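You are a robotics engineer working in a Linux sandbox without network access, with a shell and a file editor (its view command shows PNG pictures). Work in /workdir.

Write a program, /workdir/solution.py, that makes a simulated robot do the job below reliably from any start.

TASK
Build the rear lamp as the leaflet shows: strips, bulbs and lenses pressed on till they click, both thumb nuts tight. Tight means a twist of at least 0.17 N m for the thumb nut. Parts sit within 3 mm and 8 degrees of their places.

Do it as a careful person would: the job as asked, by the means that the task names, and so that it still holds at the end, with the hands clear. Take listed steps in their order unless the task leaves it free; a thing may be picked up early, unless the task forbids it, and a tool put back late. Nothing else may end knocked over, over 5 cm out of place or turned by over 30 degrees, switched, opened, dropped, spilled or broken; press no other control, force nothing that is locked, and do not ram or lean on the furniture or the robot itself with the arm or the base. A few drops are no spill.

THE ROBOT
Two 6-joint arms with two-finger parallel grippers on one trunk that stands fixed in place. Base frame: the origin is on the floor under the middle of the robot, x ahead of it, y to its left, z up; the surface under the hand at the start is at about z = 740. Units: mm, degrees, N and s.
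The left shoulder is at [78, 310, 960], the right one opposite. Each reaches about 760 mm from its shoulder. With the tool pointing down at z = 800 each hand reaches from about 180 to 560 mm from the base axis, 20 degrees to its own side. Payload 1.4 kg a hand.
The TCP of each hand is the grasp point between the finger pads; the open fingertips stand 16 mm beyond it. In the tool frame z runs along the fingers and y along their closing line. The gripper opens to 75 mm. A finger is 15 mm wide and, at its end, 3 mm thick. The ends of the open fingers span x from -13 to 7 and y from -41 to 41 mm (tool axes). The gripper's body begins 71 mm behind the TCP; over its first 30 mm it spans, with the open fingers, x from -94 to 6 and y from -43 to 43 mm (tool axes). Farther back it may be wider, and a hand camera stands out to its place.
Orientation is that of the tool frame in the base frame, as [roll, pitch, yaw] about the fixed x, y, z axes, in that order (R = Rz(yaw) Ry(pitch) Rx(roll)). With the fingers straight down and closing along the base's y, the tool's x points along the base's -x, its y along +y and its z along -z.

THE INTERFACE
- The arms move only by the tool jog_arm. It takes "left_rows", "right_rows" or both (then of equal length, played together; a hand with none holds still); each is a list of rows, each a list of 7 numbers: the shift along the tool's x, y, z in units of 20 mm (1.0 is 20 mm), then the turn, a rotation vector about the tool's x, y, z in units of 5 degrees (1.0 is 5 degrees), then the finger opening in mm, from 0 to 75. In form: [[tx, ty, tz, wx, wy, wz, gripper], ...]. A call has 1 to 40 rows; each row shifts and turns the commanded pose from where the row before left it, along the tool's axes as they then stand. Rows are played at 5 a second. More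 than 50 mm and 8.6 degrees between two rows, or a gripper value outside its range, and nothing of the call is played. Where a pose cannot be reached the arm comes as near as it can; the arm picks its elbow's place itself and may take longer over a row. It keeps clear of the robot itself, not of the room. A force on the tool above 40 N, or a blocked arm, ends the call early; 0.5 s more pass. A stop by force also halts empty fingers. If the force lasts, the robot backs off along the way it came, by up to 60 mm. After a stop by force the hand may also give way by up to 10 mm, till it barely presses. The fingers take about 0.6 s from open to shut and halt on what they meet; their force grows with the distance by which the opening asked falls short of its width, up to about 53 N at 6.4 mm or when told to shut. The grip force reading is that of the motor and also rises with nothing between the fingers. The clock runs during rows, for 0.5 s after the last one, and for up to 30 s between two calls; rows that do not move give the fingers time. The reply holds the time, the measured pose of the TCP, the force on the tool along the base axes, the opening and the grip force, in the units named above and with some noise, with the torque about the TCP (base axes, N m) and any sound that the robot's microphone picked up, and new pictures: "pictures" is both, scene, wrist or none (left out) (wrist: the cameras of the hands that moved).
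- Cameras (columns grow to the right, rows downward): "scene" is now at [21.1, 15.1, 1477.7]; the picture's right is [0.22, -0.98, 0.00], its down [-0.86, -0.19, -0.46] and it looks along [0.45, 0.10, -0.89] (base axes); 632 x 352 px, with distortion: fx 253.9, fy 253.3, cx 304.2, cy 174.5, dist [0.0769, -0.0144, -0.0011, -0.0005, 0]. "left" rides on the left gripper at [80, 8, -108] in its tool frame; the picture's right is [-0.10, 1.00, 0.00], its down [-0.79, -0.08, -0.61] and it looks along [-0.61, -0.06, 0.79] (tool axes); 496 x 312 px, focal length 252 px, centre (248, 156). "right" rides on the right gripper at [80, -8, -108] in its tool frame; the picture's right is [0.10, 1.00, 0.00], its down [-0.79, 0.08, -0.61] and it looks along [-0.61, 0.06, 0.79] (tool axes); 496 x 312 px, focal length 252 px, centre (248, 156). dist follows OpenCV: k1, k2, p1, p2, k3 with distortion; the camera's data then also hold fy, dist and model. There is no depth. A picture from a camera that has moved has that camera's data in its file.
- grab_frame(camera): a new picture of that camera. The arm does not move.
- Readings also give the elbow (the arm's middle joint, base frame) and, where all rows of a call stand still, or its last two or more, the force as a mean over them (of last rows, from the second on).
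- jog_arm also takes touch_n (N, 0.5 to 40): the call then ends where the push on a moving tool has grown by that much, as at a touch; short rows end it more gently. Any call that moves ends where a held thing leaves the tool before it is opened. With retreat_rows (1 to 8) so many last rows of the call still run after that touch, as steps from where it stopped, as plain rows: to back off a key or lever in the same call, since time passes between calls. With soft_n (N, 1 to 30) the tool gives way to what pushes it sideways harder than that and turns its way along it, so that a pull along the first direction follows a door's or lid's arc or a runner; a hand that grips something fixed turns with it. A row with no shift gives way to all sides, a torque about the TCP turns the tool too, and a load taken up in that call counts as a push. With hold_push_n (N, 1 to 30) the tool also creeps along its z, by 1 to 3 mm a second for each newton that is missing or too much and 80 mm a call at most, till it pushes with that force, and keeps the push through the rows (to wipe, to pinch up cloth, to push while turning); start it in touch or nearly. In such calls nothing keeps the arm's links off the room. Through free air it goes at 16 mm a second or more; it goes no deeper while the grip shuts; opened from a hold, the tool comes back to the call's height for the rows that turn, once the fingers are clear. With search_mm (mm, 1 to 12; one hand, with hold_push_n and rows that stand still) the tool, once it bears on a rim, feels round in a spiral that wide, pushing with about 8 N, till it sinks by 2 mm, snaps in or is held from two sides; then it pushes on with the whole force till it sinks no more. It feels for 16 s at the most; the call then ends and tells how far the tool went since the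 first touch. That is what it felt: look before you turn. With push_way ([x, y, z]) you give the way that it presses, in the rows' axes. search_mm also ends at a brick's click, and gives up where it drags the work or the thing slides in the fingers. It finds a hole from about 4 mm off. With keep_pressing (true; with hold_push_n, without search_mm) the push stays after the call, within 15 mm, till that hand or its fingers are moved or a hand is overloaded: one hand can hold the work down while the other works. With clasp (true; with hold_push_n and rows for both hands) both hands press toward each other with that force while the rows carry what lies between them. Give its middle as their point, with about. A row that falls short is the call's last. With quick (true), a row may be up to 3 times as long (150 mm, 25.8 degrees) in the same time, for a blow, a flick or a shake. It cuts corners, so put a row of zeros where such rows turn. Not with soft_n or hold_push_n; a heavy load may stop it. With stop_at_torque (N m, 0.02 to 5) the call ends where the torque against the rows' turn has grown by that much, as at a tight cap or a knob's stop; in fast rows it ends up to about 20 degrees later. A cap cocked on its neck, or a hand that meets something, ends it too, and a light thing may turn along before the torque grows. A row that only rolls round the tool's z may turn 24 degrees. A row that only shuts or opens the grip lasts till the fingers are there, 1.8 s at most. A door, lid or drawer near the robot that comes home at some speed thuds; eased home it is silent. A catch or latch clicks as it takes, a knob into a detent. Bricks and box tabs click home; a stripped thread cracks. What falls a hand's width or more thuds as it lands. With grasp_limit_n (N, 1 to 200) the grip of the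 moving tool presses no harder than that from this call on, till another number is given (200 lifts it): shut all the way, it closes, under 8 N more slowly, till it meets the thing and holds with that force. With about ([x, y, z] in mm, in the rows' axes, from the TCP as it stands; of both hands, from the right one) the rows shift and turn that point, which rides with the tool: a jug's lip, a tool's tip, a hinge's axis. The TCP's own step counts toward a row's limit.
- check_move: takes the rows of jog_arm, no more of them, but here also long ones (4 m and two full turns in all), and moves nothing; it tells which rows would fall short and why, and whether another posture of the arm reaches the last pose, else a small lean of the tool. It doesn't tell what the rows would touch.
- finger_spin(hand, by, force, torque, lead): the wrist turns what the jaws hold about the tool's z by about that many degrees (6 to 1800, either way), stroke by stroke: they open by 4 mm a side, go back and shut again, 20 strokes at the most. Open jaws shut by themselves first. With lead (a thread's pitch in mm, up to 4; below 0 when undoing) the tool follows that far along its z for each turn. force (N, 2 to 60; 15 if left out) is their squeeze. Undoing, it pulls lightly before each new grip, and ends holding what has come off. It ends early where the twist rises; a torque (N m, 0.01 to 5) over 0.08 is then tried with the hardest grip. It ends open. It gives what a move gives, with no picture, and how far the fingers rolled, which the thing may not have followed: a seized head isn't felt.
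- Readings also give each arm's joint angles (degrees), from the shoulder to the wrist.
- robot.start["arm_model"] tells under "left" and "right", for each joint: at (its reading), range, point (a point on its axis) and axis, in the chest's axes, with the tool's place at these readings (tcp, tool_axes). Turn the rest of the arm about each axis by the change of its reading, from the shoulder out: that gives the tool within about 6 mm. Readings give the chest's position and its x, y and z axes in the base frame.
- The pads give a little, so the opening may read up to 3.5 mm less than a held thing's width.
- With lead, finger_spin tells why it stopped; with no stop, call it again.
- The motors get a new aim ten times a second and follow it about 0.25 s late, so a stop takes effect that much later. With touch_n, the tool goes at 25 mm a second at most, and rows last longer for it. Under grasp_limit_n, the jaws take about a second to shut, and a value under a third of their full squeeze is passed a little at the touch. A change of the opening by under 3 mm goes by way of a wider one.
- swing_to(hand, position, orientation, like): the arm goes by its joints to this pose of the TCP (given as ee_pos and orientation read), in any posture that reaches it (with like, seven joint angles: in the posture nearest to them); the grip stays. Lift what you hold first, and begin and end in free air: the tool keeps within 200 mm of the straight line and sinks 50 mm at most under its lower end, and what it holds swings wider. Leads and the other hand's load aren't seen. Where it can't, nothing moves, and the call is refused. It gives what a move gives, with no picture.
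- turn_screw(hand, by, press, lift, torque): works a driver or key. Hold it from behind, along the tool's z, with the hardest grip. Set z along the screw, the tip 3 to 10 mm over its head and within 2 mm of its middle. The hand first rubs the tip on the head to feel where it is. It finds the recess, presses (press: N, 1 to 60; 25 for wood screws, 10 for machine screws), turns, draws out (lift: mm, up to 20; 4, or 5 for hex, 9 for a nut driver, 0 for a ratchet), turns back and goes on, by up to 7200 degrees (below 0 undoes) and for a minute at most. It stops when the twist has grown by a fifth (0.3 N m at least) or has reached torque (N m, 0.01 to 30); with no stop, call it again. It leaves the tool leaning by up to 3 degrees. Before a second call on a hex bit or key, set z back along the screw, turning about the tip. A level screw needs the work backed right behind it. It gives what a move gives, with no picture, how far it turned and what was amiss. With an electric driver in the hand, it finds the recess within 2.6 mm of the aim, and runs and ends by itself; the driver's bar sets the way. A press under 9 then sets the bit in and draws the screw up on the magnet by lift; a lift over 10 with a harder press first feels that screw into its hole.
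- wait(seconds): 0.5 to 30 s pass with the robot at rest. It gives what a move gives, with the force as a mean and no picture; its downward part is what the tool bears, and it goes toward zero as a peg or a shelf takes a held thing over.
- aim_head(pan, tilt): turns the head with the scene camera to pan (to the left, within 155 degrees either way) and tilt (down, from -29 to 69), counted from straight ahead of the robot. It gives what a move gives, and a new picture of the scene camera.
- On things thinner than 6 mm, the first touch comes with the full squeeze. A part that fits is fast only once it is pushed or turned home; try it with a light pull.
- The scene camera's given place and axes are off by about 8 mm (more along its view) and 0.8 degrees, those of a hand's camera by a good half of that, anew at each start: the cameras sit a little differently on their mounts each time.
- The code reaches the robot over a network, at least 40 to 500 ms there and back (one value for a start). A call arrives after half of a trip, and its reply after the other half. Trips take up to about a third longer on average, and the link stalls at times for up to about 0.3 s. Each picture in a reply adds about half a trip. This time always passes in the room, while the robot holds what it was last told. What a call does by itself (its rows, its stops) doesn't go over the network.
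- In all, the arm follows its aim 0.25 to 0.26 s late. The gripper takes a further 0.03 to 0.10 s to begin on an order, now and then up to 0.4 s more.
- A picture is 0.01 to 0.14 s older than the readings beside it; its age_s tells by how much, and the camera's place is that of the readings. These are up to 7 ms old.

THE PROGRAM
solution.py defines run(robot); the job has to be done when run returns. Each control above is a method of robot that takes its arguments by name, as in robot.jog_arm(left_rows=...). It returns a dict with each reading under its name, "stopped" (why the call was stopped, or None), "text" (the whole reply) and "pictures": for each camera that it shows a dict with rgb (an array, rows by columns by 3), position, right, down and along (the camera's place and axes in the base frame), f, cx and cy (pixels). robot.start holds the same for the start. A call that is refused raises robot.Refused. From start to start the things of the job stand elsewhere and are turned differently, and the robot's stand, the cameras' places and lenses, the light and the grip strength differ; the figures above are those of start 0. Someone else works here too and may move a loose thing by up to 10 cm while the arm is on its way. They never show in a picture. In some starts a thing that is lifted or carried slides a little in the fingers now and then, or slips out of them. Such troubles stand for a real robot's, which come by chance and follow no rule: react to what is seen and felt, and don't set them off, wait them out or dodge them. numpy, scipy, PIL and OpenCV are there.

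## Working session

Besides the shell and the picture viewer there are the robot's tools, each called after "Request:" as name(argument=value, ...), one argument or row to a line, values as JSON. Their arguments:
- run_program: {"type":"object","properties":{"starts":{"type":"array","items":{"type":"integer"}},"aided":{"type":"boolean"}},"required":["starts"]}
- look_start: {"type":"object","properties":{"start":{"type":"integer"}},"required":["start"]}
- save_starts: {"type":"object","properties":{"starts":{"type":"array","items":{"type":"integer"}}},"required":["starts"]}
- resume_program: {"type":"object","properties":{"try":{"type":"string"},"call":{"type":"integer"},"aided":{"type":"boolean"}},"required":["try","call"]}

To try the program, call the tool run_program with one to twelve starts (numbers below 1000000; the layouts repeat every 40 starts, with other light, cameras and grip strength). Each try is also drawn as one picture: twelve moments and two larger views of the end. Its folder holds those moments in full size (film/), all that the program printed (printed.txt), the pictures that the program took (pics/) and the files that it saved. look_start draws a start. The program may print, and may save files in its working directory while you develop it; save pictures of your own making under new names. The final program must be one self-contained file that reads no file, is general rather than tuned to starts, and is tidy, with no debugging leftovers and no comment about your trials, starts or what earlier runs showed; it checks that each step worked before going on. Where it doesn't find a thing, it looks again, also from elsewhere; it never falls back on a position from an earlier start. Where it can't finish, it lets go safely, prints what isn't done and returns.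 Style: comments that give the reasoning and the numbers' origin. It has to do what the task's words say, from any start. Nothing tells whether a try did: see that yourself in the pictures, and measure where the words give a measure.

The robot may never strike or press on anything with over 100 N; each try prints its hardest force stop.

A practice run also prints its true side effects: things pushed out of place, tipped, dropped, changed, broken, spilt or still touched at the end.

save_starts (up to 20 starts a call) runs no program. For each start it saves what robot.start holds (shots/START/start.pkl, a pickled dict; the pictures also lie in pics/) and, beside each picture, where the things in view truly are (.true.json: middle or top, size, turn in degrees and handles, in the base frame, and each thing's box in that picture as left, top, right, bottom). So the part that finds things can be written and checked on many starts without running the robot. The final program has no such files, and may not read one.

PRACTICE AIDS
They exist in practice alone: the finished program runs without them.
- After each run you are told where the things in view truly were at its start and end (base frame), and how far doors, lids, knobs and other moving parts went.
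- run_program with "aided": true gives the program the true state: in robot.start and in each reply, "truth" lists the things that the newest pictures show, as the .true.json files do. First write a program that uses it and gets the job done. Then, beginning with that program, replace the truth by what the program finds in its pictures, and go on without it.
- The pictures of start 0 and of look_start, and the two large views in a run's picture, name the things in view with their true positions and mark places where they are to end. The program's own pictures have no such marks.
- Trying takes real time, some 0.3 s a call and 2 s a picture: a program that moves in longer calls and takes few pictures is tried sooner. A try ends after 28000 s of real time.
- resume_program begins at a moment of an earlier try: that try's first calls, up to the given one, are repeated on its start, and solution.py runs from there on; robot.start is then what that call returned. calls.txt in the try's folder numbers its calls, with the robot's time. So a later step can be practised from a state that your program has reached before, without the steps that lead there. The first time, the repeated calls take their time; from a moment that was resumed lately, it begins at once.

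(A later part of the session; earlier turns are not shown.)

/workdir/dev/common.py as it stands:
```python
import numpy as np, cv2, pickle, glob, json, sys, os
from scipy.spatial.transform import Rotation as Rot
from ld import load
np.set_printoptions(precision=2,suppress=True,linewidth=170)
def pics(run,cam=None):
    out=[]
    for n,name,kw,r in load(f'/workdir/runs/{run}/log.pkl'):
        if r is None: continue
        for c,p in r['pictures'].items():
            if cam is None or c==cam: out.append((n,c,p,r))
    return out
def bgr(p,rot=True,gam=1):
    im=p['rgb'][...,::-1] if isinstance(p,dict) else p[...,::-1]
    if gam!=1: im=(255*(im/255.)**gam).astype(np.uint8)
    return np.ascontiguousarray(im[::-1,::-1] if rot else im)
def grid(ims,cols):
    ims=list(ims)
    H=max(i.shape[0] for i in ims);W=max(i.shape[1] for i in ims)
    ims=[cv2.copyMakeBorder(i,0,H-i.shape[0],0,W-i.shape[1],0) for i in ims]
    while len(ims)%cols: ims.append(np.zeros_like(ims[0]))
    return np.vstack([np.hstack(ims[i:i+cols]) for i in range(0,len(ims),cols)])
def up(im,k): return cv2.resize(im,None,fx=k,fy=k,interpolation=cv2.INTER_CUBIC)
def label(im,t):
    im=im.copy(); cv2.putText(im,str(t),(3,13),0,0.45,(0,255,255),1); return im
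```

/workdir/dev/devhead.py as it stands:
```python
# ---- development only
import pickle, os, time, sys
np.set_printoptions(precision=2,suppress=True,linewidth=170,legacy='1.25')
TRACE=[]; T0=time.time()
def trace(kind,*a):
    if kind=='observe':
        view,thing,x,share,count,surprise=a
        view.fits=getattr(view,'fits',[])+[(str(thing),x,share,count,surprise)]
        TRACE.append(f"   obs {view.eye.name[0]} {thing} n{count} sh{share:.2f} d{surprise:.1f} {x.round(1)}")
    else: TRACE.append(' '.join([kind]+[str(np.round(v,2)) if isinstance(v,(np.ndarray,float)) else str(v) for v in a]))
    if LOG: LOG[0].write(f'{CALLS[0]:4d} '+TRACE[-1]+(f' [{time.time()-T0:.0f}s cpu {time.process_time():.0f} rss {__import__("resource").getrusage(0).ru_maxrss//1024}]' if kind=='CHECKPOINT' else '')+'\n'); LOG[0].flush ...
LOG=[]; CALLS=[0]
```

```bash
cd /workdir; cat src/60_arm* src/75_search* src/80_job*
```

```text
# ---------------------------------------------------------------- the arms

class Trouble(Exception):
    """A step didn't work out."""


def between(sign, a, b, mm, degrees):
    """Joint angles from a (left out) to b, so that the tool moves by no more than this each time."""
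    count = 1
    while True:
        path = np.linspace(a, b, count + 1)
        poses = [forward(sign, q) for q in path]
        steps = np.array([gap(A, B) for A, B in zip(poses, poses[1:])])
        over = max(norm(steps[:, :3], axis=1).max() / mm, norm(steps[:, 3:], axis=1).max() / degrees)
        if over <= 1:
            return list(path[1:])
        count = max(count + 1, int(count * over))


class Link:
    """The robot and its latest reply."""

    def __init__(self, robot):
        self.robot, self.reply = robot, robot.start
        self.caught = 0     # how many parts sit in their catches, by the clicks and pops heard

    def call(self, name, **arguments):
        try:
            self.reply = getattr(self.robot, name)(**arguments)
        except self.robot.Refused as refusal:
            raise Trouble(f"the robot refused a call: {refusal}") from refusal
        self.caught += self.reply["text"].count("snap") - self.reply["text"].count("pop")
        return self.reply


class Arm(Hand):
    """Moves one arm. Poses are true ones; joint angles are as they read."""

    def __init__(self, name, link, world):
        super().__init__(name)
        self.link, self.world = link, world
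        self.other = self.held = None
        self.home = self.polar(85, 220, 980) if self.sign > 0 else self.polar(0, 260, 1190, 0, 60)
        self.asked = 75.            # the opening last asked for
        self.sent = self.last_look = self.q     # sent: the joint readings last commanded
        world.filter.add(self, self.SIGMAS)

    def reading(self, what):
        return self.link.reply[f"{self.name}_{what}"]

    @property
    def q(self):
        roll, pitch, yaw = self.reading("orientation")
        return joints(self.sign, pose(self.reading("ee_pos"),
                                      rot((0, 0, yaw)) @ rot((0, pitch, 0)) @ rot((roll, 0, 0))))

    @property
    def pose(self):
        return self.true(self.q)

    @property
    def opening(self):
        return self.reading("opening")

    @property
    def push(self):
        """How hard the tool bears down; to be read after rows that stand still."""
        return self.link.reply.get(f"{self.name}_mean force", self.reading("force"))[2]

    def polar(self, azimuth, radius, z, turn=0, tilt=0):
        """A tool pose given from the arm's foot."""
        return tool_pose((*(shoulder(self.sign) + radius * along(azimuth))[:2], z), azimuth + turn, tilt)

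    def near(self, T):
        """A pose, drawn in towards the arm's foot or pushed out as far as is needed to reach it."""
        inwards = along(heading(shoulder(self.sign) - T[:3, 3]))
        for by in sorted(range(-200, 200, 4), key=abs):
            moved = shifted(T, by * inwards)
            if self.slack(moved) > 1 and guard_room(self.sign, self.aim(moved)) > 1.5:
                return moved
        return T

    def balls(self, q, opening=None, empty=False):
        """Balls that cover the arm and what it holds."""
        hand = gripper_balls(self.opening if opening is None else opening)
        if self.held and not empty:
            hand = np.vstack([hand, balls(put(self.held.T, skin(self.held)), 0)])
        T = self.true(q)
        return np.vstack([link_balls(chain(self.sign, joints(self.sign, T))), balls(put(T, hand[:, :3]), hand[:, 3])])

    def play(self, path, opening=None, still=0, look=False, touching=False, **how):
        """Moves through joint readings, a row each. Returns whether nothing cut that short."""
        self.asked = self.asked if opening is None else float(np.clip(opening, 0, 75))
        stops = [self.sent]
        for q in path:
            stops += between(self.sign, stops[-1], q, 49, 8.4)      # the most that a row may take
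        poses = [forward(self.sign, q) for q in stops]
        steps = [gap(A, B) for A, B in zip(poses, poses[1:])] + [np.zeros(6)] * max(still, look)
        rows = [[*map(float, x / (20, 20, 20, 5, 5, 5)), self.asked] for x in steps]
        for first in range(0, len(rows), 40):
            shown = {"pictures": "wrist"} if look and first + 40 >= len(rows) else {}
            reply = self.link.call("jog_arm", **{f"{self.name}_rows": rows[first:first + 40]}, **shown, **how)
            cut_short = reply["stopped"] or "out of reach" in reply["text"]
            if cut_short:
                self.sent = self.q
            if self.held and not self.asked:
                self.check_grip(cut_short)
            if cut_short:
                return False
        self.sent = stops[-1]
        if path and not touching:
            # Rows are relative, and the command can't be read. In free air the tool rests
            # within about 1 mm of it, so the readings keep its estimate from drifting.
            off = norm(gap(poses[-1], forward(self.sign, self.q))[:3])
            self.sent = self.sent + (self.q - self.sent) * np.clip(off / 3 - .3, .3, .9)
        return True

    def check_grip(self, wait):
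        """Notices a part that has slipped out: the fingers have shut further."""
        if wait:
            self.link.call("wait", seconds=.6)
        if self.opening < KINDS[self.held.kind].width - 6:
            part, self.sent = self.held, self.q
            self.world.lose(part)
            self.held = None
            raise Trouble(f"the {part} slipped out of the fingers")

    def line(self, T, opening=None, mm=20, degrees=6, **how):
        """Moves the tool straight to a pose."""
        start = self.true(self.sent)
        x = gap(start, T)
        count = int(max(norm(x[:3]) / mm, norm(x[3:]) / degrees)) + 1
        return self.play([self.aim(start @ step(x * (i + 1) / count)) for i in range(count)], opening, **how)

    def travel(self, T, opening=None, look=False):
        """Moves to a pose through free air."""
        wide = self.opening if self.held or opening is None else max(opening, self.opening)
        stops = [self.sent, *Room(self.world, self).route(self.aim(T), wide)]
        mm = 30 if self.held else 45
        path = [q for a, b in zip(stops, stops[1:]) for q in between(self.sign, a, b, mm, 8)]
        if not self.play(path, opening, look=look):
            raise Trouble(f"the {self.name} arm was stopped on its way")

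    def view(self):
        """The picture of the latest reply, or a new one."""
        if self.name not in self.link.reply["pictures"]:
            self.play([], look=True)
        view = View(self.link.reply["pictures"][self.name])
        view.joints, view.opening = self.q, self.opening
        fingers = finger_shape(view.opening, self.mount[:3, 3])
        view.inner = np.pad(view.free[2:-2, 2:-2], 2)   # the fingers hide nothing that lies between them
        view.paint(view.free, [put(inv(self.mount), lump) for lump in fingers.lumps], 0, 2)
        view.paint(view.inner, [put(inv(self.mount), fingers.lumps[-1])], 0, 2)
        other = [PLATE, *arm_lumps(self.other.sign, self.other.q)]
        view.paint(view.free, [put(inv(self.camera(view)), lump) for lump in other], 0, 4)
        # The play of a joint is new once it has moved by a few degrees.
        keep = .95 * np.exp(-abs(view.joints - self.last_look) / 4)
        self.world.filter.fade(self.slots[15:], self.PLAY, keep)
        self.error[15:] *= keep
        self.last_look = view.joints
        self.world.develop(view, self)
        return view


# ---------------------------------------------------------------- finding things

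def covers(camera, places):
    """Which places a hand camera shows with room around them, clear of shut fingers and the plate."""
    x, y, z = put(inv(camera), places).T
    ray = camera[:3, 3] - places
    passes = places + ray * (PLATE[:, 2].max() - TABLE) / ray[:, 2:]
    return (well_seen(camera, places, Hand.RANGE - 25) & (abs(x) < .8 * z) & (y > -.48 * z)
            & ((y < -.2 * z) | (abs(x) > .3 * z)) & (abs(passes[:, :2]) > PLATE.max(0)[:2] + 10).any(1))


class Search:
    def head_view(self, pan):
        view = View(self.link.call("aim_head", pan=float(pan), tilt=62)["pictures"]["scene"])
        robot = [PLATE] + [lump for arm in self.arms for lump in arm_lumps(arm.sign, arm.q)]
        view.paint(view.free, [put(inv(view.given), lump) for lump in robot], 0, 2)
        self.world.develop(view, self.head)
        return view

    def overview(self):
        """Finds housing, table and leaflet with the head's camera."""
        world, shape = self.world, SHAPES["housing", None]
        first = self.link.reply["head pan, tilt"][0]
        for pan in first + np.array([0, 35, -35, 70, -70]):
            view = self.head_view(pan)
            free = world.unhidden(view, None)
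            _, T = world.search(view, shape, pose(470 * along(pan) + TABLE * UP), 340, 14, range(0, 180, 6), free)
            score, T = world.search(view, shape, T, 20, 4, range(-8, 9, 2), free)
            if score > .5:
                break
        else:
            raise Trouble("the housing isn't in sight")
        view = self.head_view(heading(T[:3, 3]))
        free = world.unhidden(view, None)
        score, T = world.search(view, shape, T, 24, 3, np.r_[-8:9:2, 172:189:2], free)
        world.housing = world.add("housing", None, T)
        world.observe(view, world.housing, free, T, least=.3)
        # The table lies about as the housing does; its y axis points away from the robot.
        yaw = heading(T[:3, 3]) - 90
        T = pose(T[:3, 3], (0, 0, yaw + wrap(heading(T[:3, 0]) - yaw, 180)))
        # Within an arm's reach, the housing is in the table's near half.
        table, T = world.search(view, SHAPES["table", None], T @ pose((0, 130, 0)), 200, 15, range(-12, 13, 3), free)
        world.table = world.add("table", None, T)
        world.observe(view, world.table, free, least=.3)
        world.develop(view, self.head)
        leaflet, T = world.search(view, SHAPES["leaflet", None], world.table.T, 300, 10, range(-12, 13, 3), free)
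        world.leaflet = world.add("leaflet", None, T)
        world.observe(view, world.leaflet, free, least=.1)
        world.discover(view, "bezel", None)
        trace("overview", score, table, leaflet, [(t.T[:2, 3], heading(t.T[:3, 0])) for t in world.things])

    def glance(self, arm, T):
        """A picture from a tool pose; None if the arm can't get there."""
        self.take_turn(arm)
        if Room(self.world, arm).clearance(arm.aim(T), 15) > 8:
            with suppress(Trouble):
                arm.travel(T, 15, look=True)
                return arm.view()
        return None

    def calibrate(self, arm):
        """Finds the camera's place on the gripper, then the arm's errors from views of the housing."""
        world, housing = self.world, self.world.housing
        self.take_turn(arm)
        views = []
        for opening in (75, 45, 15):    # against the light wall and leaflet the dark fingers show best
            arm.travel(arm.polar(20, 300, 1150, 0, 55), opening, look=True)
            views.append(arm.view())
        arm.mount, share = arm.find_mount(views)
        trace("mount", arm.mount[:3, 3], share)
        way = housing.T[:3, 3] - shoulder(arm.sign)
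        azimuth, radius = heading(way), norm(way[:2])
        for aside, short, z, turn, tilt in ((0, 80, 920, 0, 0), (0, 60, 870, 45, 10), (0, 60, 870, -45, 10),
                                            (15 * arm.sign, 120, 880, 0, 25)):
            # Closer to the arm's foot, a slanting hand would meet it.
            T = arm.near(arm.polar(azimuth + aside, np.clip(radius - short, 200 + 5 * tilt, 400), z, turn, tilt))
            view = self.glance(arm, T) or self.glance(arm, arm.near(raised(shifted(T, 40 * along(azimuth)), 50)))
            if not view:
                continue
            doubt = world.doubt(view, housing)
            if doubt[:2].max() > 8:
                free = world.unhidden(view, housing, [])
                _, T = world.search(view, housing.shape, housing.T, min(4 * doubt[:2].max() + 6, 70), 3,
                                    np.arange(-4, 5) * max(.7 * doubt[5], 1), free)
                world.observe(view, housing, free, T)
            else:
                world.scan(view, thorough=True)
        trace("errors", arm.error[:9])

    def places(self):
        """Where on the table a part could lie within the arms' reach."""
        world = self.world
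        places = put(world.table.T, grid(*(np.arange(12 - half, half, 25) for half in TABLE_HALF), [0]))
        reach = np.min([norm((places - shoulder(arm.sign))[:, :2], axis=1) for arm in self.arms], 0)
        x, y, _ = put(inv(world.leaflet.T), places).T
        return places[(reach < 780) & ((y < 0) | (abs(x) > LEAFLET_HALF[0]))
                      & (distance(world.housing, places + 3 * UP) > 0)]

    def survey(self, arm, places, done, least):
        """Looks these places over, each time from where most of what is still unseen shows.

        It ends when done() or when no view is left that is worth least places.
        """
        self.surveys += 1       # each one looks from somewhat other points
        poses = [arm.polar(azimuth + 4 * (self.surveys % 4), radius, z, turn, tilt) for azimuth, radius, z, turn, tilt in
                 product(range(-105, 121, 15), (240, 330, 420, 490), (930, 870), (-90, -50, 0, 50, 90), (0, 20))]
        sights = np.array([covers(T @ arm.mount, places) for T in poses])
        worth = np.ones(len(places))
        while not done():
            doubtful = sum(norm(places - thing.T[:3, 3], axis=1) < 25 for thing in self.world.loose() if thing.belief < 2)
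            gains = sights @ (worth + 30 * doubtful * worth)
            order = (-gains / [800 + apart(T, arm.pose) for T in poses]).argsort()
            room = Room(self.world, arm, alone=True)
            best = next((i for i in order if gains[i] >= least and arm.slack(poses[i]) > 5
                         and room.clearance(arm.aim(poses[i]), 15) > 30), None)
            if best is None:
                return
            worth[sights[best]] *= .2
            sights[best] = False
            view = self.glance(arm, poses[best])
            if view:
                self.world.scan(view, thorough=True)
            trace("surveyed", gains[best], poses[best][:3, 3])

    def missing(self):
        """The sorts of parts of which too few have been seen twice."""
        things = [(thing.kind, thing.colour) for thing in self.world.things if thing.belief >= 2 or thing.on]
        return [sort for sort, (number, _, _) in EVIDENT.items() if things.count(sort) < number and sort[0] != "rack"]

    def take_stock(self):
        """Calibrates each arm and lets it look over its side of the table."""
        places = self.places()
        reach = [norm(places - shoulder(arm.sign), axis=1) for arm in self.arms]
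        for arm, own, other in zip(self.arms, reach, reach[::-1]):
            self.calibrate(arm)
            self.survey(arm, places[own < other + 40], lambda: not self.missing(), 25)
        for arm in self.arms[::-1]:
            self.survey(arm, places, lambda: not self.missing(), 6)

    def find(self, kind, colour, seat):
        """A loose part of this sort; if none is known, it is sought, first near where one went missing."""
        world = self.world

        def known():
            return [thing for thing in world.loose() if (thing.kind, thing.colour) == (kind, colour)]

        def done():
            return world.count(kind, colour) >= EVIDENT[kind, colour][0]

        places = self.places()
        if not done() and (kind, colour) in world.last_seen:
            spot = world.last_seen.pop((kind, colour))
            for arm in sorted(self.arms, key=lambda arm: norm(spot - shoulder(arm.sign))):
                self.survey(arm, places[norm(places - spot, axis=1) < 140], done, 4)
        for arm in self.arms:
            self.survey(arm, places, known, 3)
        if not known():
            raise Trouble(f"no {colour or 'more'} {kind} is to be seen")
        return min(known(), key=lambda thing: (thing.belief < 2, apart(thing.T, world.housing.T @ seat)))


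# ---------------------------------------------------------------- the job

def on_housing(place, height=0.):
    return pose((*place, DECK + height))


# The leaflet's steps in their order: kind, colour, and the seat in the housing's frame.
STEPS = ([("strip", None, on_housing(place)) for place in FRAMES]
         + [("cup", None, on_housing(place)) for place in SOCKETS]
         + [(kind, colour, on_housing(place)) for kind in ("bulb", "lens") for place, colour in zip(SOCKETS, LIGHTS)]
         + [("bezel", None, on_housing((0, SOCKETS[0][1]), 3.2))]
         + [("nut", None, raised(seat, THREAD)) for seat in NUT_SEATS])


PATIENCE = 3000     # s after which a step isn't tried anew: twice what the whole job takes


class Job(Handling, Tightening, Search):
    def __init__(self, robot):
        self.link, self.world, self.head = Link(robot), World(), Head()
        self.world.filter.add(self.head, Head.SIGMAS)
        self.arms = left, right = [Arm(name, self.link, self.world) for name in ("left", "right")]
        left.other, right.other = right, left
        self.steps = list(STEPS)    # what is still to do
        self.idle = {}              # for each nut that is run down: the torque read while it ran freely
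        self.tight = set()
        self.surveys = 0

    def free_hands(self):
        """After a trouble: sets down what a hand still holds, and draws the fingers back from the work."""
        for arm in self.arms:
            if arm.held:
                part = arm.held
                arm.line(arm.near(raised(arm.pose, 25)), mm=8)
                planner = Planner(self.world, self.arms, part)
                self.set_down(arm, planner.relay([(0, arm, inv(part.T))], self.world.housing.T, planner.holds)[2])
            elif arm.pose[2, 3] < TABLE + 100:
                arm.play([], arm.asked or arm.opening + 12, still=3)
                arm.line(arm.near(backed(arm.pose, 50)), mm=10)

    def persist(self, action, *arguments, tries=6):
        """Does a step, anew after each trouble."""
        for left in reversed(range(tries)):
            try:
                self.free_hands() if left < tries - 1 else None
                return action(*arguments)
            except Trouble as trouble:
                trace("TROUBLE", trouble)
                if not left or self.link.reply["t"] > PATIENCE:
                    raise
                print(f"{trouble}; trying again")

    def mount(self, part):
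        """Puts a part into the seat of the next step."""
        for _ in range(3):
            down = self.insert(*self.bring(part, self.steps[0][2]))
            if part.on is self.world.housing:
                return
            # The two red lenses look alike, but each clicks in one of the two seats only.
            if down and part.kind == "lens":
                twin = max(i for i, step in enumerate(self.steps) if step[:2] == self.steps[0][:2])
                self.steps[0], self.steps[twin] = self.steps[twin], self.steps[0]
        part.failures.append((part.on.name, inv(part.T)))
        raise Trouble(f"the {part} doesn't go in")

    def do_step(self):
        kind, colour, seat = self.steps[0]
        there = [thing for thing in self.world.mounted(kind) if apart(thing.T, seat) < 20]
        part = there[0] if there else self.find(kind, colour, seat)
        if not there:
            self.mount(part)
        if kind == "nut":
            self.run_down(part)
        self.steps.pop(0)
        checkpoint(self, f"{part} on")

    def popped(self):
        """How many parts have been heard to pop out of their catches, and not to click in again."""
        return len(self.world.mounted("strip", "bulb", "lens")) - self.link.caught

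    def secure(self, *kinds):
        """Presses parts of these kinds home again while any has popped out. Returns whether all are in."""
        queue = []
        for count in range(4 * len(self.world.mounted(*kinds))):
            if self.popped() <= 0:
                self.link.call("wait", seconds=1.5)
            if self.popped() <= 0:
                break
            queue = queue or self.world.mounted(*kinds)
            part = queue.pop(0)
            if not self.tap(part, count + count // 4):
                queue.append(part)
        return self.popped() <= 0

    def fasten(self):
        """Tightens the nuts. The bezel, as it is drawn down, makes lenses pop out of their catches."""
        nuts = self.world.mounted("nut")
        for left in reversed(range(3)):
            for nut in nuts:
                self.persist(self.tighten, nut)
            checkpoint(self, "tight")
            if self.persist(self.secure, "lens") or not left:
                return
            # Under a slack bezel the lenses catch more easily.
            for nut in nuts:
                self.persist(self.slacken, nut)
            self.persist(self.secure, "lens")

    def build(self):
        for arm in self.arms:
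            arm.play(between(arm.sign, arm.q, arm.aim(arm.home), 45, 8))
        self.overview()
        self.persist(self.take_stock)
        trace('things', [(str(t), t.belief, t.T[:3, 3].round().tolist()) for t in self.world.loose()], self.missing())
        checkpoint(self, "begun")
        self.assemble()

    def assemble(self):
        while self.steps:
            kind, popped = self.steps[0][0], self.popped()
            self.persist(self.do_step)
            if self.popped() > max(popped, 0) and kind not in ("bezel", "nut"):
                self.persist(self.secure, "strip", "lens" if kind == "lens" else "bulb")
        self.fasten()

    def withdraw(self):
        self.free_hands()
        for arm in self.arms:
            arm.travel(arm.home)

    def undone(self):
        left = [f"{colour} {kind}" if colour else kind for kind, colour, _ in self.steps]
        return left + ["a nut isn't tight"] * (2 - len(self.tight)) + ["a part has popped out"] * self.popped()


def run(robot):
    job = getjob(robot)
    try:
        job.assemble() if job.world.housing else job.build()
    except Trouble as trouble:
        print(f"Giving up: {trouble}.")
    try:
        job.persist(job.withdraw, tries=3)
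    except Trouble:
        print("The hands couldn't be drawn clear.")
    print(f"Not done: {', '.join(job.undone())}." if job.undone() else "The lamp is built.")
```

```bash
cd /workdir; cat src/25_parts* src/72_nuts*; cat exp/base.py; cat dev/build.py; cat dev/t82.py
```

```text
TABLE = 740.            # given with the task; the filter absorbs what it is off by
TABLE_HALF = np.array([650., 350.])
# The leaflet leans back from its foot line, its x axis; it is read from the side of -y.
LEAFLET_HALF = np.array([210., 148.5])
LEAFLET_FACE = pose(turn=(60, 0, 0)) @ pose((0, LEAFLET_HALF[1], 0))
DECK = 24.              # top of the housing above the table
SOCKETS = [(u, 18) for u in (-111, -37, 37, 111)]     # in the housing's frame, TURN to FOG
FRAMES = [(u, -41) for u in (-100, 100)]
STUDS = [(u, 18) for u in (-175, 175)]
RACK = [(u, 0) for u in (-65.5, -21.8, 21.8, 65.5)]     # the bulb rack's slots, 6 mm above the table
LIGHTS = ["orange", "red", "white", "red"]              # the leaflet's colours, TURN to FOG


def surround(r, bottom, top, margin):
    """Points just outside the outline of an upright cylinder whose x axis faces the camera."""
    return np.vstack([circle(r + margin, top, 8, start=80, stop=280),
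                      circle(r + margin, bottom, 8, start=-100, stop=100)])


def drum(r, bottom, top, at=(0, 0)):
    return np.vstack([circle(r, bottom, 16, at), circle(r, top, 16, at)])


def rim(half, z, count=10):
    """Points along a rectangle."""
    return np.vstack([grid(np.linspace(-half[0], half[0], count), (-half[1], half[1]), [z]),
                      grid((-half[0], half[0]), np.linspace(-half[1], half[1], count // 2), [z])])


def bulb_shape(colour):
    shape = Shape()
    shape.turned([(0, 16.9), (8.5, 16.9), (8.5, 30.3), (5.6, 33.5), (0, 33.5)],
                 ANY if colour == "white" else REDDER, count=24, sides=[1, 2])
    shape.lumps = [drum(9, 2, 34)]
    shape.solids = [solid(0, 34, radius=9)]
    tints = {"white": .4, "bright": .6} if colour == "white" else {colour: 1}     # brighter than bezel and rack
    shape.probes = [(np.vstack([circle(5.5, z, 6) for z in (20, 26, 31)]), tints),
                    (surround(9, 12, 33, 4), {name: -weight for name, weight in tints.items()})]
    return shape


def bladed_shape(colour):
    """A bulb with its grey collar and flat blade, which show well against the dark housing only."""
    shape = bulb_shape(colour)
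    shape.turned([(0, 9.6), (8.8, 9.6), (8.8, 16), (8.8, 17)], ANY, sides=[1])
    shape.boxed((7.9, 2.35), [(-1, .35), (0, .35), (0, 9)], LIGHTER, spacing=1.5, trim=.8)
    for x, y in grid((-1, 1), (-1, 1), [0])[:, :2]:
        shape.add(grid([7.9 * x], [2.35 * y], np.arange(1, 9, 1.5)), (x, 0, 0), (0, y, 0), LIGHTER)
    shape.drums = [(8.8, 9.6, 10.6)]
    return shape


def lens_shape(colour):
    shape = Shape()
    shape.turned([(0, 0), (28.7, 0), (28.7, 3.2), (26, 3.2), (26, 36.6), (21.7, 40), (0, 40)],
                 ANY if colour == "white" else REDDER, count=48, sides=[3])
    shape.drums = [(25.8, 0, 36.6)]
    shape.lumps = [np.vstack([circle(29, 0), circle(27, 39)])]
    shape.solids = [solid(0, 40, radius=26), solid(0, 3.2, radius=28.7)]
    shape.probes = [(np.vstack([circle(21, 38, 12), circle(10, 38, 4), circle(22, 8, 8)]), {colour: 1}),
                    (surround(27, 0, 39, 6), {colour: -1})]
    return shape


def cup_shape():
    shape = Shape()
    shape.turned([(0, 0), (21.7, 0), (21.7, 13.8), (20.45, 15), (12.4, 4.3)], ANY, count=40)
    shape.edges[:40, 13] = .3       # its side mirrors the table
    shape.add(circle(12.4, 4.3, 32), -circle(1, 0, 32), circle(-.3, .95, 32), ANY, True)
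    shape.mouths = [(20, 15)]
    shape.lumps = [drum(21.5, 0, 15)]
    shape.solids = [solid(0, 15, radius=21.5, bore=19), solid(0, 9, radius=21.5, bore=13)]
    shape.probes = [(np.vstack([circle(19.5, 14, 14), circle(16, 8, 10, start=70, stop=290)]),
                     {"table": -.6, "white": .4}),
                    (surround(21.5, -3, 15, 6), {"table": .6, "white": -.4})]
    return shape


def nut_shape():
    shape = Shape()
    shape.turned([(0, 4.9), (11.2, 4.9), (11.2, 15), (0, 15)], DARKER, count=24, sides=[1])
    shape.add(circle(2.8, 15, 12), -circle(1, 0, 12), UP, LIGHTER, True)
    shape.lumps = [drum(11.5, 0, 15)]
    shape.solids = [solid(0, 15, radius=11.5)]
    shape.probes = [(np.vstack([circle(8, 14, 8), circle(8, 8, 8)]), {"dark": 1}),
                    (surround(11.5, 4, 15, 4), {"dark": -1})]
    return shape


def strip_shape():
    shape = Shape()
    shape.boxed((45, 12), [(0, .8), (0, 13.2), (-1, 13.2)], ANY)
    shape.edges[:, 12] = 1      # its sides mirror what is around, so the top stands out from them
    shape.boxed((45, 12), [(-1, .8), (0, .8), (0, 13.2)], REDDER)
    for x, y in grid((-1, 1), (-1, 1), [0])[:, :2]:
        shape.add(grid([45 * x], [12 * y], (4, 7, 10)), (x, 0, 0), (0, y, 0), REDDER)
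    shape.lumps = [grid((-45, 45), (-12, 12), (0, 13))]
    shape.solids = [solid(0, 14, (45, 12))]
    shape.probes = [(rim((41, 8), 7), {"red": 1}), (rim((55, 22), 7), {"red": -1})]
    return shape


def bezel_shape():
    shape = Shape()
    rings = [(u, 0) for u, _ in SOCKETS]
    for at in rings:
        shape.turned([(0, 0), (32, 0), (32, 8.6), (0, 8.6)], ANY, at, 40)
    shape.keep(lambda x, y, z: abs(y) > 17)
    for radius, count, at in [(27.2, 40, at) for at in rings] + [(3.55, 10, (u, 0)) for u, _ in STUDS]:
        shape.add(circle(radius, 8.6, count, at), -circle(1, 0, count), UP, ANY, True)
    for side in (-1, 1):    # the webs
        row = grid([-170, -162, -154, -146, -76, -72, -2, 2, 72, 76, 146, 154, 162, 170], [14 * side], [0])
        shape.add(row, -UP, (0, side, 0), ANY)
        shape.add(row + 8.6 * UP, (0, side, 0), UP, ANY)
    webs = [((u, 0), (10, 14)) for u in (-74, 0, 74)] + [((u, 0), (25, 14)) for u in (-163, 163)]
    shape.lumps = [grid((u - a, u + a), (-b, b), (0, 9)) for (u, _), (a, b) in webs] + [
        np.vstack([circle(r, z, 3, at, start, start + 65) for r in (27, 32) for z in (0, 9)])
        for at in rings for start in range(0, 360, 45)]
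    shape.solids = [solid(0, 9, radius=32, at=at, bore=27) for at in rings] + [
        solid(0, 9, half, at=at) for at, half in webs]
    full = [circle(29.6, 7, 8, at) for at in rings] + [grid((-165, -150, -74, 0, 74, 150, 165), (-7, 7), [7])]
    clear = [circle(14, 4, 4, at) for at in rings] + [
        grid((-165, -74, 0, 74, 165), (-30, 30), [4]), grid((-200, 200), (-5, 5), [4])]
    shape.probes = [(np.vstack(full), {"grey": 1}), (np.vstack(clear), {"grey": -1})]
    return shape


def housing_shape():
    shape = Shape()
    shape.boxed((194.4, 61), [(-9, DECK - 22), (0, DECK - 22), (0, DECK - 2.3), (-2.3, DECK), (-9, DECK)],
                DARKER, spacing=7, trim=8)
    shape.edges[:, 13] = .1     # the rounded, glossy sides give a poor outline
    for u, v in SOCKETS:
        shape.turned([(0, DECK), (11.8, DECK), (11.8, DECK + 9.6), (0, DECK + 9.6)], LIGHTER, (u, v))
        shape.edges[-64:-32, 13] = .3
        for side in (-1, 1):    # the slot
            shape.add(grid(u + np.linspace(-6, 6, 6), [v + 2.7 * side], [DECK + 8.5]),
                      (0, -side, 0), UP, LIGHTER, True)
    top = DECK + 4.5
    for at in FRAMES:           # only their top edges are sharp
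        shape.boxed((48.7, 15.75), [(0, DECK), (0, top), (-1, top)], LIGHTER, at)
        shape.boxed((46.1, 13.15), [(1, top), (0, top), (0, DECK)], LIGHTER, at)
    shape.lumps = [grid((-195, 195), (-62, 62), (0, DECK))]
    shape.solids = [solid(0, DECK, (195, 62))] + [solid(0, DECK + 10, radius=12, at=at) for at in SOCKETS] + [
        solid(0, top, (49, 16), at=at) for at in FRAMES] + [solid(0, 49, radius=3, at=at) for at in STUDS]
    shape.probes = [(rim((186, 54), DECK - 3, 20), {"dark": .8}),
                    (rim((212, 80), DECK / 2, 20), {"dark": -.8}),
                    (np.vstack([circle(7, DECK + 8, 4, at) for at in SOCKETS]), {"white": .2})]
    return shape


def rack_shape():
    shape = Shape()
    shape.boxed((89.5, 19.5), [(-1, 0), (0, 0), (0, 5.3), (-1, 5.3)], ANY, spacing=6)
    for u, _ in RACK:
        shape.turned([(0, 5.3), (11.2, 5.3), (11.2, 15), (0, 15)], ANY, (u, 0), 16)
        for side in (-1, 1):
            shape.add(grid(u + np.linspace(-6, 6, 4), [2.8 * side], [14.5]), (0, -side, 0), UP, LIGHTER, True)
    shape.solids = [solid(0, 6, (90, 20))] + [solid(0, 16, radius=12, at=at) for at in RACK]
    shape.probes = [(rim((84, 14), 5, 14), {"white": 1}), (rim((101, 31), 2, 14), {"white": -1})]
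    return shape


def table_shape():
    shape = Shape()
    shape.boxed(TABLE_HALF, [(-9, -25), (0, -25), (0, 0), (-9, 0)], ANY, spacing=25)
    shape.keep(lambda x, y, z: z > -1)
    # Walls stand a little beyond the table's back and sides.
    shape.solids = [solid(-50, 0, TABLE_HALF), solid(0, 999, (999, 100), at=(0, TABLE_HALF[1] + 140))] + [
        solid(0, 999, (100, 999), at=(side * (TABLE_HALF[0] + 150), 0)) for side in (-1, 1)]
    shape.probes = [(rim(TABLE_HALF - 22, 0, 24), {"table": 1}), (rim(TABLE_HALF + 22, 0, 24), {"table": -1})]
    return shape


def leaflet_shape():
    shape = Shape()
    shape.boxed(LEAFLET_HALF, [(-9, -1), (0, -1), (0, 0), (-9, 0)], LIGHTER, spacing=10)
    shape.edges = shape.edges[shape.edges[:, 2] == 0]
    shape.edges[:, 12] = 1
    shape.edges[:, :3] = put(LEAFLET_FACE, shape.edges[:, :3])
    for columns in (slice(3, 6), slice(6, 9)):
        shape.edges[:, columns] = shape.edges[:, columns] @ LEAFLET_FACE[:3, :3].T
    shape.lumps = [put(LEAFLET_FACE, rim(LEAFLET_HALF + 8, 0))]
    shape.solids = [solid(0, z + 20, (215, 80 - z * .289), at=(0, 75 + z * .289)) for z in range(0, 260, 20)]
    inside, outside = (put(LEAFLET_FACE, rim(LEAFLET_HALF + d, 0, 16)) for d in (-12, 14))
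    shape.probes = [(inside, {"white": 1}), (outside[outside[:, 2] < 150], {"white": -1})]
    return shape


SHAPES = {("table", None): table_shape(), ("leaflet", None): leaflet_shape(),
          ("cup", None): cup_shape(), ("nut", None): nut_shape(), ("strip", None): strip_shape(),
          ("bezel", None): bezel_shape(), ("housing", None): housing_shape(), ("rack", None): rack_shape(),
          **{(kind, colour): make(colour) for colour in LIGHTS
             for kind, make in (("bulb", bulb_shape), ("bladed", bladed_shape), ("lens", lens_shape))}}
ROUND = ("bulb", "lens", "cup", "nut")
# The loose things, large ones first: how many there are, and how well colours and outline
# have to fit. The limits lie between what the things score and what anything else does.
EVIDENT = {("bezel", None): (1, .75, .6), ("strip", None): (2, .75, .5),
           ("lens", "red"): (2, .6, .6), ("lens", "orange"): (1, .6, .6), ("lens", "white"): (1, .5, .52),
           ("cup", None): (4, .5, .55), ("rack", None): (1, .4, .57), ("nut", None): (2, .55, .66),
           ("bulb", "red"): (2, .55, .88), ("bulb", "orange"): (1, .55, .88), ("bulb", "white"): (1, .65, .7)}

# A finger's outline as the hand camera sees it, in the tool's frame: x, thickness, z.
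FINGER = np.array([(6.7, 24.9, -53.3), (6.7, 7.4, -11.9), (6.5, 2.6, 16), (5.9, .1, 15.8),
                   (-4.4, .1, 15.9), (-17.3, .1, 1.5), (-47, 2.1, -31)])


def finger_shape(opening, eye):
    shape = Shape()
    for side in (-1, 1):
        corners = (FINGER + (0, opening / 2, 0)) * (1, side, 1)
        for a, b in zip(corners, corners[1:]):
            count = int(np.clip(norm(b - a) / 3, 2, 12))
            out = side * np.cross(b - a, eye - a)
            sight = np.cross(out, b - a)
            out, sight = out / norm(out), sight / norm(sight)
            shape.add(a + (np.arange(count)[:, None] + .5) / count * (b - a), out + sight, out - sight, DARKER)
        base = grid((-60, 7), (side * opening / 2, side * (opening / 2 + 26)), [-72])
        shape.lumps += [corners[1:], np.vstack([corners[[0, 1, 5, 6]], base])]
    shape.lumps.append(grid((-94, 8), (-78, 78), (-63, -80)))
    return shape


# The plate that the arms stand on hangs over the table's front edge.
PLATE = grid((-150, 148), (-405, 405), (880, 894))


def arm_lumps(sign, q):
    """Convex bodies around an arm's links, for what it hides."""
    frames = chain(sign, q)
    knots = [shoulder(sign) - 50 * UP] + [f[:3, 3] for f in frames[:4]] + [put(frames[4], (-44, 0, -80))]
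    ball = np.vstack([np.eye(3), -np.eye(3), grid((-1, 1), (-1, 1), (-1, 1)) / 1.73]) * 62
    return [np.vstack([a + ball, b + ball]) for a, b in zip(knots, knots[1:])] + [
        put(frames[4], grid((-94, 10), (-65, 65), (-100, 16))),
        put(frames[4], grid((-20, 108), (-25, 25), (-140, -95)))]



# ---------------------------------------------------------------- tightening
# A nut runs down freely for about six turns; then its twist grows by 0.01 N m a degree.

TWIST = .21     # N m: safely over the 0.17 asked for; with much more the bezel squeezes the lenses out of their catches
NUT_SEATS = [pose((*place, DECK + 11.8)) for place in STUDS]    # on the bezel, which rests on the lenses' flanges
THREAD = 6      # a nut slides onto its stud till it is this far above its seat


class Tightening:
    def stroke(self, nut, seat):
        """The arm and the holds, 8 degrees apart, of the longest clockwise stroke on a nut."""
        kind, planner = KINDS["nut"], Planner(self.world, self.arms, nut)
        best = 0, None, []
        for arm in self.arms:
            for tilt in (0, 10, 20, 30, 40):
                holds = [kind.hold(kind.points[0], turn, tilt) for turn in range(360, 0, -8)]
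                free = [planner.effort(arm, self.world.housing.T @ seat, hold, kind.width + 8, 0) < np.inf
                        for hold in holds]
                for first in np.flatnonzero(free):
                    length = (2 * free + [False])[first:].index(False)
                    if length - tilt / 5 > best[0]:
                        best = length - tilt / 5, arm, (2 * holds)[first:first + length]
        if len(best[2]) < 6:
            raise Trouble("no hand has room to turn the nut")
        return best[1:]

    @contextmanager
    def at_nut(self, nut, way=1):
        """Puts open fingers round a nut; gives the arm and the joint readings of a stroke. Way -1 undoes."""
        kind, housing = KINDS["nut"], self.world.housing
        seat = min(NUT_SEATS, key=lambda seat: apart(seat, nut.T))
        arm, holds = self.stroke(nut, seat)
        trace("stroke", arm.name, len(holds), 180 - lean(holds[0]))
        holds = holds if way > 0 else holds[5::-1]
        self.take_turn(arm)
        arm.travel(arm.near(backed(housing.T @ seat @ holds[0], 40)), kind.width + 8, look=True)
        self.look(arm, nut)
        arm.line(housing.T @ seat @ holds[0], mm=8, still=2)
        yield arm, [arm.aim(housing.T @ seat @ hold) for hold in holds]
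        self.ease(arm)
        arm.play([], kind.width + 8, still=2, touching=True)
        arm.line(arm.near(backed(arm.pose, 45)), mm=10, look=True)
        # The twist may have turned the housing a little.
        self.world.filter.loosen(housing.slots, np.diag(np.square([2, 3, 0, 0, 0, 1])))
        self.rest(nut, housing, seat, np.diag(np.square([.5, .5, 2, .3, .3, 1])))
        self.look(arm, nut)
        trace("nut", gap(seat, nut.T))

    def pinch(self, arm, nut, squeeze):
        arm.play([], 0, still=2, grasp_limit_n=squeeze)
        if abs(arm.opening - KINDS["nut"].width) > 4:
            self.world.lose(nut)
            raise Trouble("the nut isn't on its stud")

    def run_down(self, nut):
        """Turns a nut till it resists, and notes the torque that the arm reads while it runs freely."""
        idle = [.04]
        with self.at_nut(nut) as (arm, path):
            for _ in range(9 * 45 // len(path)):
                self.pinch(arm, nut, 15)        # a light grip slips before the thread suffers
                if not arm.play(path[1:], touching=True, stop_at_torque=.08):
                    self.idle[nut] = np.median(idle)
                    trace("run down", self.idle[nut], len(idle))
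                    return
                idle.append(arm.reading("wrist_torque")[2])
                arm.play([], KINDS["nut"].width + 8, still=2, touching=True)
                arm.play(path[-2::-1])
        raise Trouble("the nut turns without end")

    def twist(self, arm, nut):
        """The torque that a nut resists with. Single readings scatter by 0.025 N m, so those that matter are repeated."""
        readings = [arm.reading("wrist_torque")[2] - self.idle[nut]]
        while len(readings) < (2 if np.mean(readings) < TWIST - .05 else 6):
            self.link.call("wait", seconds=.5)
            readings.append(arm.reading("wrist_torque")[2] - self.idle[nut])
        trace("twist", np.mean(readings), np.array(readings))
        return np.mean(readings)

    def pull_up(self, nut):
        """Turns a nut on for up to 64 degrees, in steps that shrink as it gets tight. Returns its twist."""
        with self.at_nut(nut) as (arm, path):
            self.pinch(arm, nut, 45)
            path = [q for a, b in zip(path[:9], path[1:]) for q in np.linspace(a, b, 5)[1:]]    # 2 degrees apart
            twist = 0
            while path and twist < TWIST:
                stride = min(int(np.clip((TWIST - twist) / .04, 1, 3)), len(path))
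                arm.play([path[stride - 1]], still=2, touching=True)
                path, twist = path[stride:], self.twist(arm, nut)
        return twist

    def tighten(self, nut):
        for _ in range(4):
            twist = self.pull_up(nut)
            if twist >= TWIST:
                self.tight.add(nut)
                return
            if twist < .08:     # something else than the bezel had stopped the nut
                self.run_down(nut)
        raise Trouble("the nut doesn't get tight")

    def slacken(self, nut):
        """Undoes a nut by 32 degrees, which takes all its twist off."""
        self.tight.discard(nut)
        with self.at_nut(nut, -1) as (arm, path):
            self.pinch(arm, nut, 45)
            arm.play(path[1:5], still=2, touching=True)
def getjob(robot):
    robot=Logged(robot)
    if 'RESUME' in globals():
        job=restore(RESUME,Link(robot)); upgrade(job)
    else: job=Job(robot)
    if 'ONLY' in globals(): job.steps=[STEPS[i] for i in ONLY]
    return job
def upgrade(job):
    on=[t for t in job.world.things if t.on is job.world.housing]
    job.link.caught=sum(KINDS[t.kind].clicks for t in on)
    if not hasattr(job,'tight'):
        job.tight=set(); job.steps=list(STEPS)[len(on):]
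        for t in job.world.things: t.misses=[]; t.shape=SHAPES[t.kind,t.colour]
SEATS=STEPS
import sys,glob
parts=[open(f).read() for f in sorted(glob.glob('/workdir/src/[0-9]*.py'))]
extra=[open(f'/workdir/{f}').read() for f in ['dev/devhead.py','dev/devtail.py']+[a for a in sys.argv[1:] if a.endswith('.py')]]
sets='\n'.join(a for a in sys.argv[1:] if '=' in a)
src=''.join(parts)+'\n'+'\n'.join(extra)+'\n'+sets+'\n'
compile(src,'solution.py','exec'); open('/workdir/solution.py','w').write(src); print('built',src.count('\n'))
from off import *
import off
d=rundir(43,233); R=replies(d); job=job_at(d,164); w=job.world; arm=job.arms[0]
b=[t for t in w.loose() if (t.kind,t.colour)==('bulb','orange')][0]; b.T=pose((242.3,2.1,740))
job.link.reply=R[182][2]; T=forward(1,arm.q); out=[]
for row in R[183][1]['left_rows']:
    T=T@step(np.array(row[:6])*(20,20,20,5,5,5)); q=joints(1,T); B=arm.balls(q,31); c=distance(b,B[:,:3])-B[:,3]
    out.append(f'{arm.true(q)[:3,3].round().astype(int)}:{c.min():.0f}#{c.argmin()}')
print(*out)
job.link.reply=R[183][2]; print('err',job.arms[0].error[:9].round(1),job.arms[1].error[:9].round(1))
cv2.imwrite('/workdir/v/a.png',overlay(job,arm,R[183][2],None,2))
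g0=guard_room
for st,ck,kind in ((217,58,'strip'),(227,351,'bezel'),(201,None,'bezel')):
  d=rundir(43,st)
  if not ck: ck=max(c for c in [int(l.split()[0]) for l in open(d+'/trace.txt') if 'lens on' in l])
  for m in (0,3.3,5):
    job=job_at(d,ck); w=job.world; off.guard_room=lambda s,q:g0(s,q)-m
    p=[t for t in w.loose() if t.kind==kind][0]; pl=Planner(w,job.arms,p); H=pl.holds(p.pose); D=pl.drag()
    f=lambda a,h:f"{a.name} u{h[0,3]:.0f} tilt{180-lean(h):.0f} g{g0(a.sign,a.aim(p.pose@h)):.1f} cam{(p.pose@h@a.mount)[:3,3].round()}"
    print(st,m,len(H),[f(a,h) for e,a,h in H[:2]],D and f(*D[:2]))
```

```bash
cd /workdir; cat dev/ev.sh dev/tr.sh; cat dev/off.py; W=170 dev/tr.sh 43 233 165 184
```

```text
#!/bin/bash
# ev.sh RUN START FROM TO : the events of a run on one line
awk -v a=${3:-0} -v b=${4:-9999} '$1>=a && $1<=b' runs/$(printf %03d $1)_start$2/trace.txt | grep -E "TROUBLE|plan|CHECKPOINT|heard" | sed -E 's/jog_arm.*heard:/~/; s/CHECKPOINT/CK/; s/\[[0-9]*s cpu.*//; s/stopped in.*//; s/\.[0-9]*//g; s/ +/ /g; s/ 7[34][0-9] ?\]/]/g' | awk '{printf "%s;", $0} END {print ""}' | cut -c1-${W:-1500}
#!/bin/bash
# tr.sh RUN START FROM TO [grep pattern]
awk -v a=$3 -v b=$4 '$1>=a && $1<=b' runs/$(printf %03d $1)_start$2/trace.txt | grep -E "${5:-.}" | sed -E 's/ (Mz|g)=[-0-9.]+//g; s/jog_arm //; s/ +/ /g' | cut -c1-${W:-200}
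# offline access to a run: the built solution.py, a checkpoint and the log
import sys; sys.path.insert(0,'/workdir/dev')
exec(compile(open('/workdir/solution.py').read(),'/workdir/solution.py','exec'))
from common import pics,bgr,up,label,load,json,glob
from common import grid as montage
def rundir(n,start=None): return sorted(glob.glob(f'/workdir/runs/{n:03d}_*' + (f'start{start}' if start is not None else '')))[0]
def replies(d): return {n:(name,kw,r) for n,name,kw,r in load(d+'/log.pkl')}
def job_at(d,n):
    class R: start=replies(d)[n][2]
    return restore(f'{d}/ck_{n}.pkl',Link(R))
def canvas(view,k=2,gam=.7): return up(bgr(view.rgb.astype(np.uint8),False,gam),k)
def dots(im,u,k=2,col=(0,255,0),r=12):
    for p in np.clip(u,-50,2000): cv2.circle(im,tuple(np.round(((p+.5)*k-.5)*16).astype(int).tolist()),r,col,-1,cv2.LINE_AA,4)
    return im
def overlay(job,arm,r,things=None,k=2,crop=None):
    v=View(r['pictures'][arm.name]); job.link.reply=r; v.joints=arm.q; v.opening=arm.opening; v.eye=arm
    im=cv2.resize(canvas(v,1,.7),None,fx=k,fy=k,interpolation=cv2.INTER_CUBIC)
    for t in things or job.world.things:
        if t.kind in('table',): continue
        M=inv(arm.camera(v))@t.pose
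        dots(im,v.outline(t.shape,M,v.free)[1],k,(0,255,0) if t.on is not arm else (255,255,0),int(6*k))
    if crop is not None:
        c=v.pixels(put(inv(arm.mount),(0,0,16))).round().astype(int); a,b=crop
        im=im[max(0,k*(c[1]-b)):k*(c[1]+b),max(0,k*(c[0]-a)):k*(c[0]+a)]
    return im
 165 l 18 t=331.7 p=[89.9, 516.1, 982.2] F=[0.7, 2.1, 0.4] o=50.8
 166 r 19 t=336.2 p=[247.0, 155.2, 914.6] F=[1.7, 4.0, 0.5] o=31.1
 166 obs r housing n25 sh1.00 d1.8 [-0.2 3.8 1.9 0.5 -0. -0.1]
 166 recognise bezel None [297.7 288.25] 0.97 0.94
 166 obs r bezel n231 sh0.94 d4.5 [ 1.4 2.9 2.8 0.2 -0.4 0.2]
 166 recognise bulb orange [220.86 229.47] 1.0 1.0
 166 obs r orange bulb n30 sh1.00 d1.0 [-0. 0.2 0.2 -0. 0.1 -0.4]
 167 r 5 t=338.1 p=[252.3, 197.4, 824.1] F=[1.6, 3.2, 0.0] o=31.1
 167 obs r housing n0 sh0.00 d0.0 [0. 0. 0. 0. 0. 0.]
 167 recognise bulb white [330.55 219.47] 0.72 0.83
 167 obs r white bulb n18 sh0.83 d1.4 [-1. 1.3 0.9 0.2 0.1 -0.7]
 167 obs r orange bulb n34 sh1.00 d1.5 [ 0.1 0.3 -0.7 0. -0.2 0.1]
 168 r 3 t=339.5 p=[235.2, 212.8, 800.7] F=[-2.9, -4.6, 0.6] o=31.1
 168 obs r housing n0 sh0.00 d0.0 [0. 0. 0. 0. 0. 0.]
 168 recognise bulb white [333.03 218.61] 0.64 0.9
 168 obs r white bulb n20 sh0.80 d2.7 [-1.6 0.2 0.8 -0. 0.1 0.4]
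 168 obs r orange bulb n34 sh0.88 d1.9 [ 0.1 0.5 -0.7 0.1 -0.1 0.5]
 169 r 6 t=341.4 p=[223.2, 224.3, 781.1] F=[-0.57, -2.13, 0.4] o=31.1
 169 at grip [-0.36 1.13 -1.74 -0.2 -0.34 -0.03]
 170 r 2 {'grasp_limit_n': 40} t=342.9 p=[224.3, 225.4, 780.6] F=[0.24, -0.45, 0.82] o=16.8
 171 r 2 t=343.9 p=[224.0, 224.5, 791.0] F=[-0.2, -0.8, -0.3] o=16.8
 172 r 2 t=344.9 p=[229.8, 220.8, 814.0] F=[0.6, 2.6, -1.3] o=16.8
 173 r 11 t=350.2 p=[236.9, -5.6, 791.9] F=[1.0, 1.4, 0.3] o=16.8
 173 obs r housing n48 sh0.98 d0.3 [ 0.5 0.3 -0.5 -0.1 -0. -0.1]
 173 obs r orange bulb n34 sh0.88 d1.5 [0.1 0.1 0.6 0.8 0.8 0. ]
 174 r 2 t=351.4 p=[238.6, -4.7, 781.7] F=[0.3, -1.1, 1.5] o=16.8
 175 r 6 t=353.2 p=[239.8, -5.2, 778.5] F=[-0.45, -0.26, 1.13] o=16.8
 175 lower 4 [ 0.65 1.1 5.32 0.12 0.09 -0.06] 1.13
 176 r 5 t=354.8 p=[237.9, -5.3, 776.3] F=[0.36, -0.17, 1.07] o=16.8
 176 lower 1 [-0.64 -0.35 3.15 0.12 0.09 0.04] 1.07
 177 r 5 t=356.4 p=[239.1, -4.3, 773.9] F=[-0.15, -0.23, 3.72] o=16.8
 177 lower -2 [-0.58 1.4 0.81 0.52 0.25 -0.09] 3.72
 178 r 2 t=357.4 p=[240.0, -4.8, 775.8] F=[0.5, 1.1, -1.3] o=16.8
 179 r 3 t=358.8 p=[239.9, -4.8, 775.7] F=[0.0, 0.31, -0.51] o=25.5
 180 r 3 t=360.0 p=[241.4, -18.3, 793.1] F=[0.9, 1.6, -1.8] o=25.5
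 181 r 3 t=361.2 p=[240.3, -36.8, 815.4] F=[0.8, 1.2, -0.7] o=25.5
 181 obs r housing n62 sh0.94 d0.6 [ 0.6 -0.6 -1.2 -0.1 -0.1 0. ]
 181 obs r orange bulb n34 sh1.00 d1.7 [-0.6 1.4 1.1 -0.1 0.2 -0.3]
 181 plan orange bulb left direct 30.0 [242.27 2.1 740.19]
 182 r 12 t=367.2 p=[320.0, -294.5, 1185.6] F=[-1.1, 1.5, -3.2] o=25.5
 183 l 22 t=372.2 p=[230.3, 42.4, 820.7] F=[0.4, -0.1, 2.0] o=30.8
 183 obs l housing n0 sh0.00 d0.0 [0. 0. 0. 0. 0. 0.]
 183 forget orange bulb [242.27 2.1 ] 1.0 0.0
 183 recognise bulb orange [268.41 -10.36] 0.93 0.47
 183 TROUBLE the orange bulb isn't where it was
 184 l 3 t=373.5 p=[230.3, 42.4, 820.7] F=[-0.16, 0.29, 0.79] o=30.8
```

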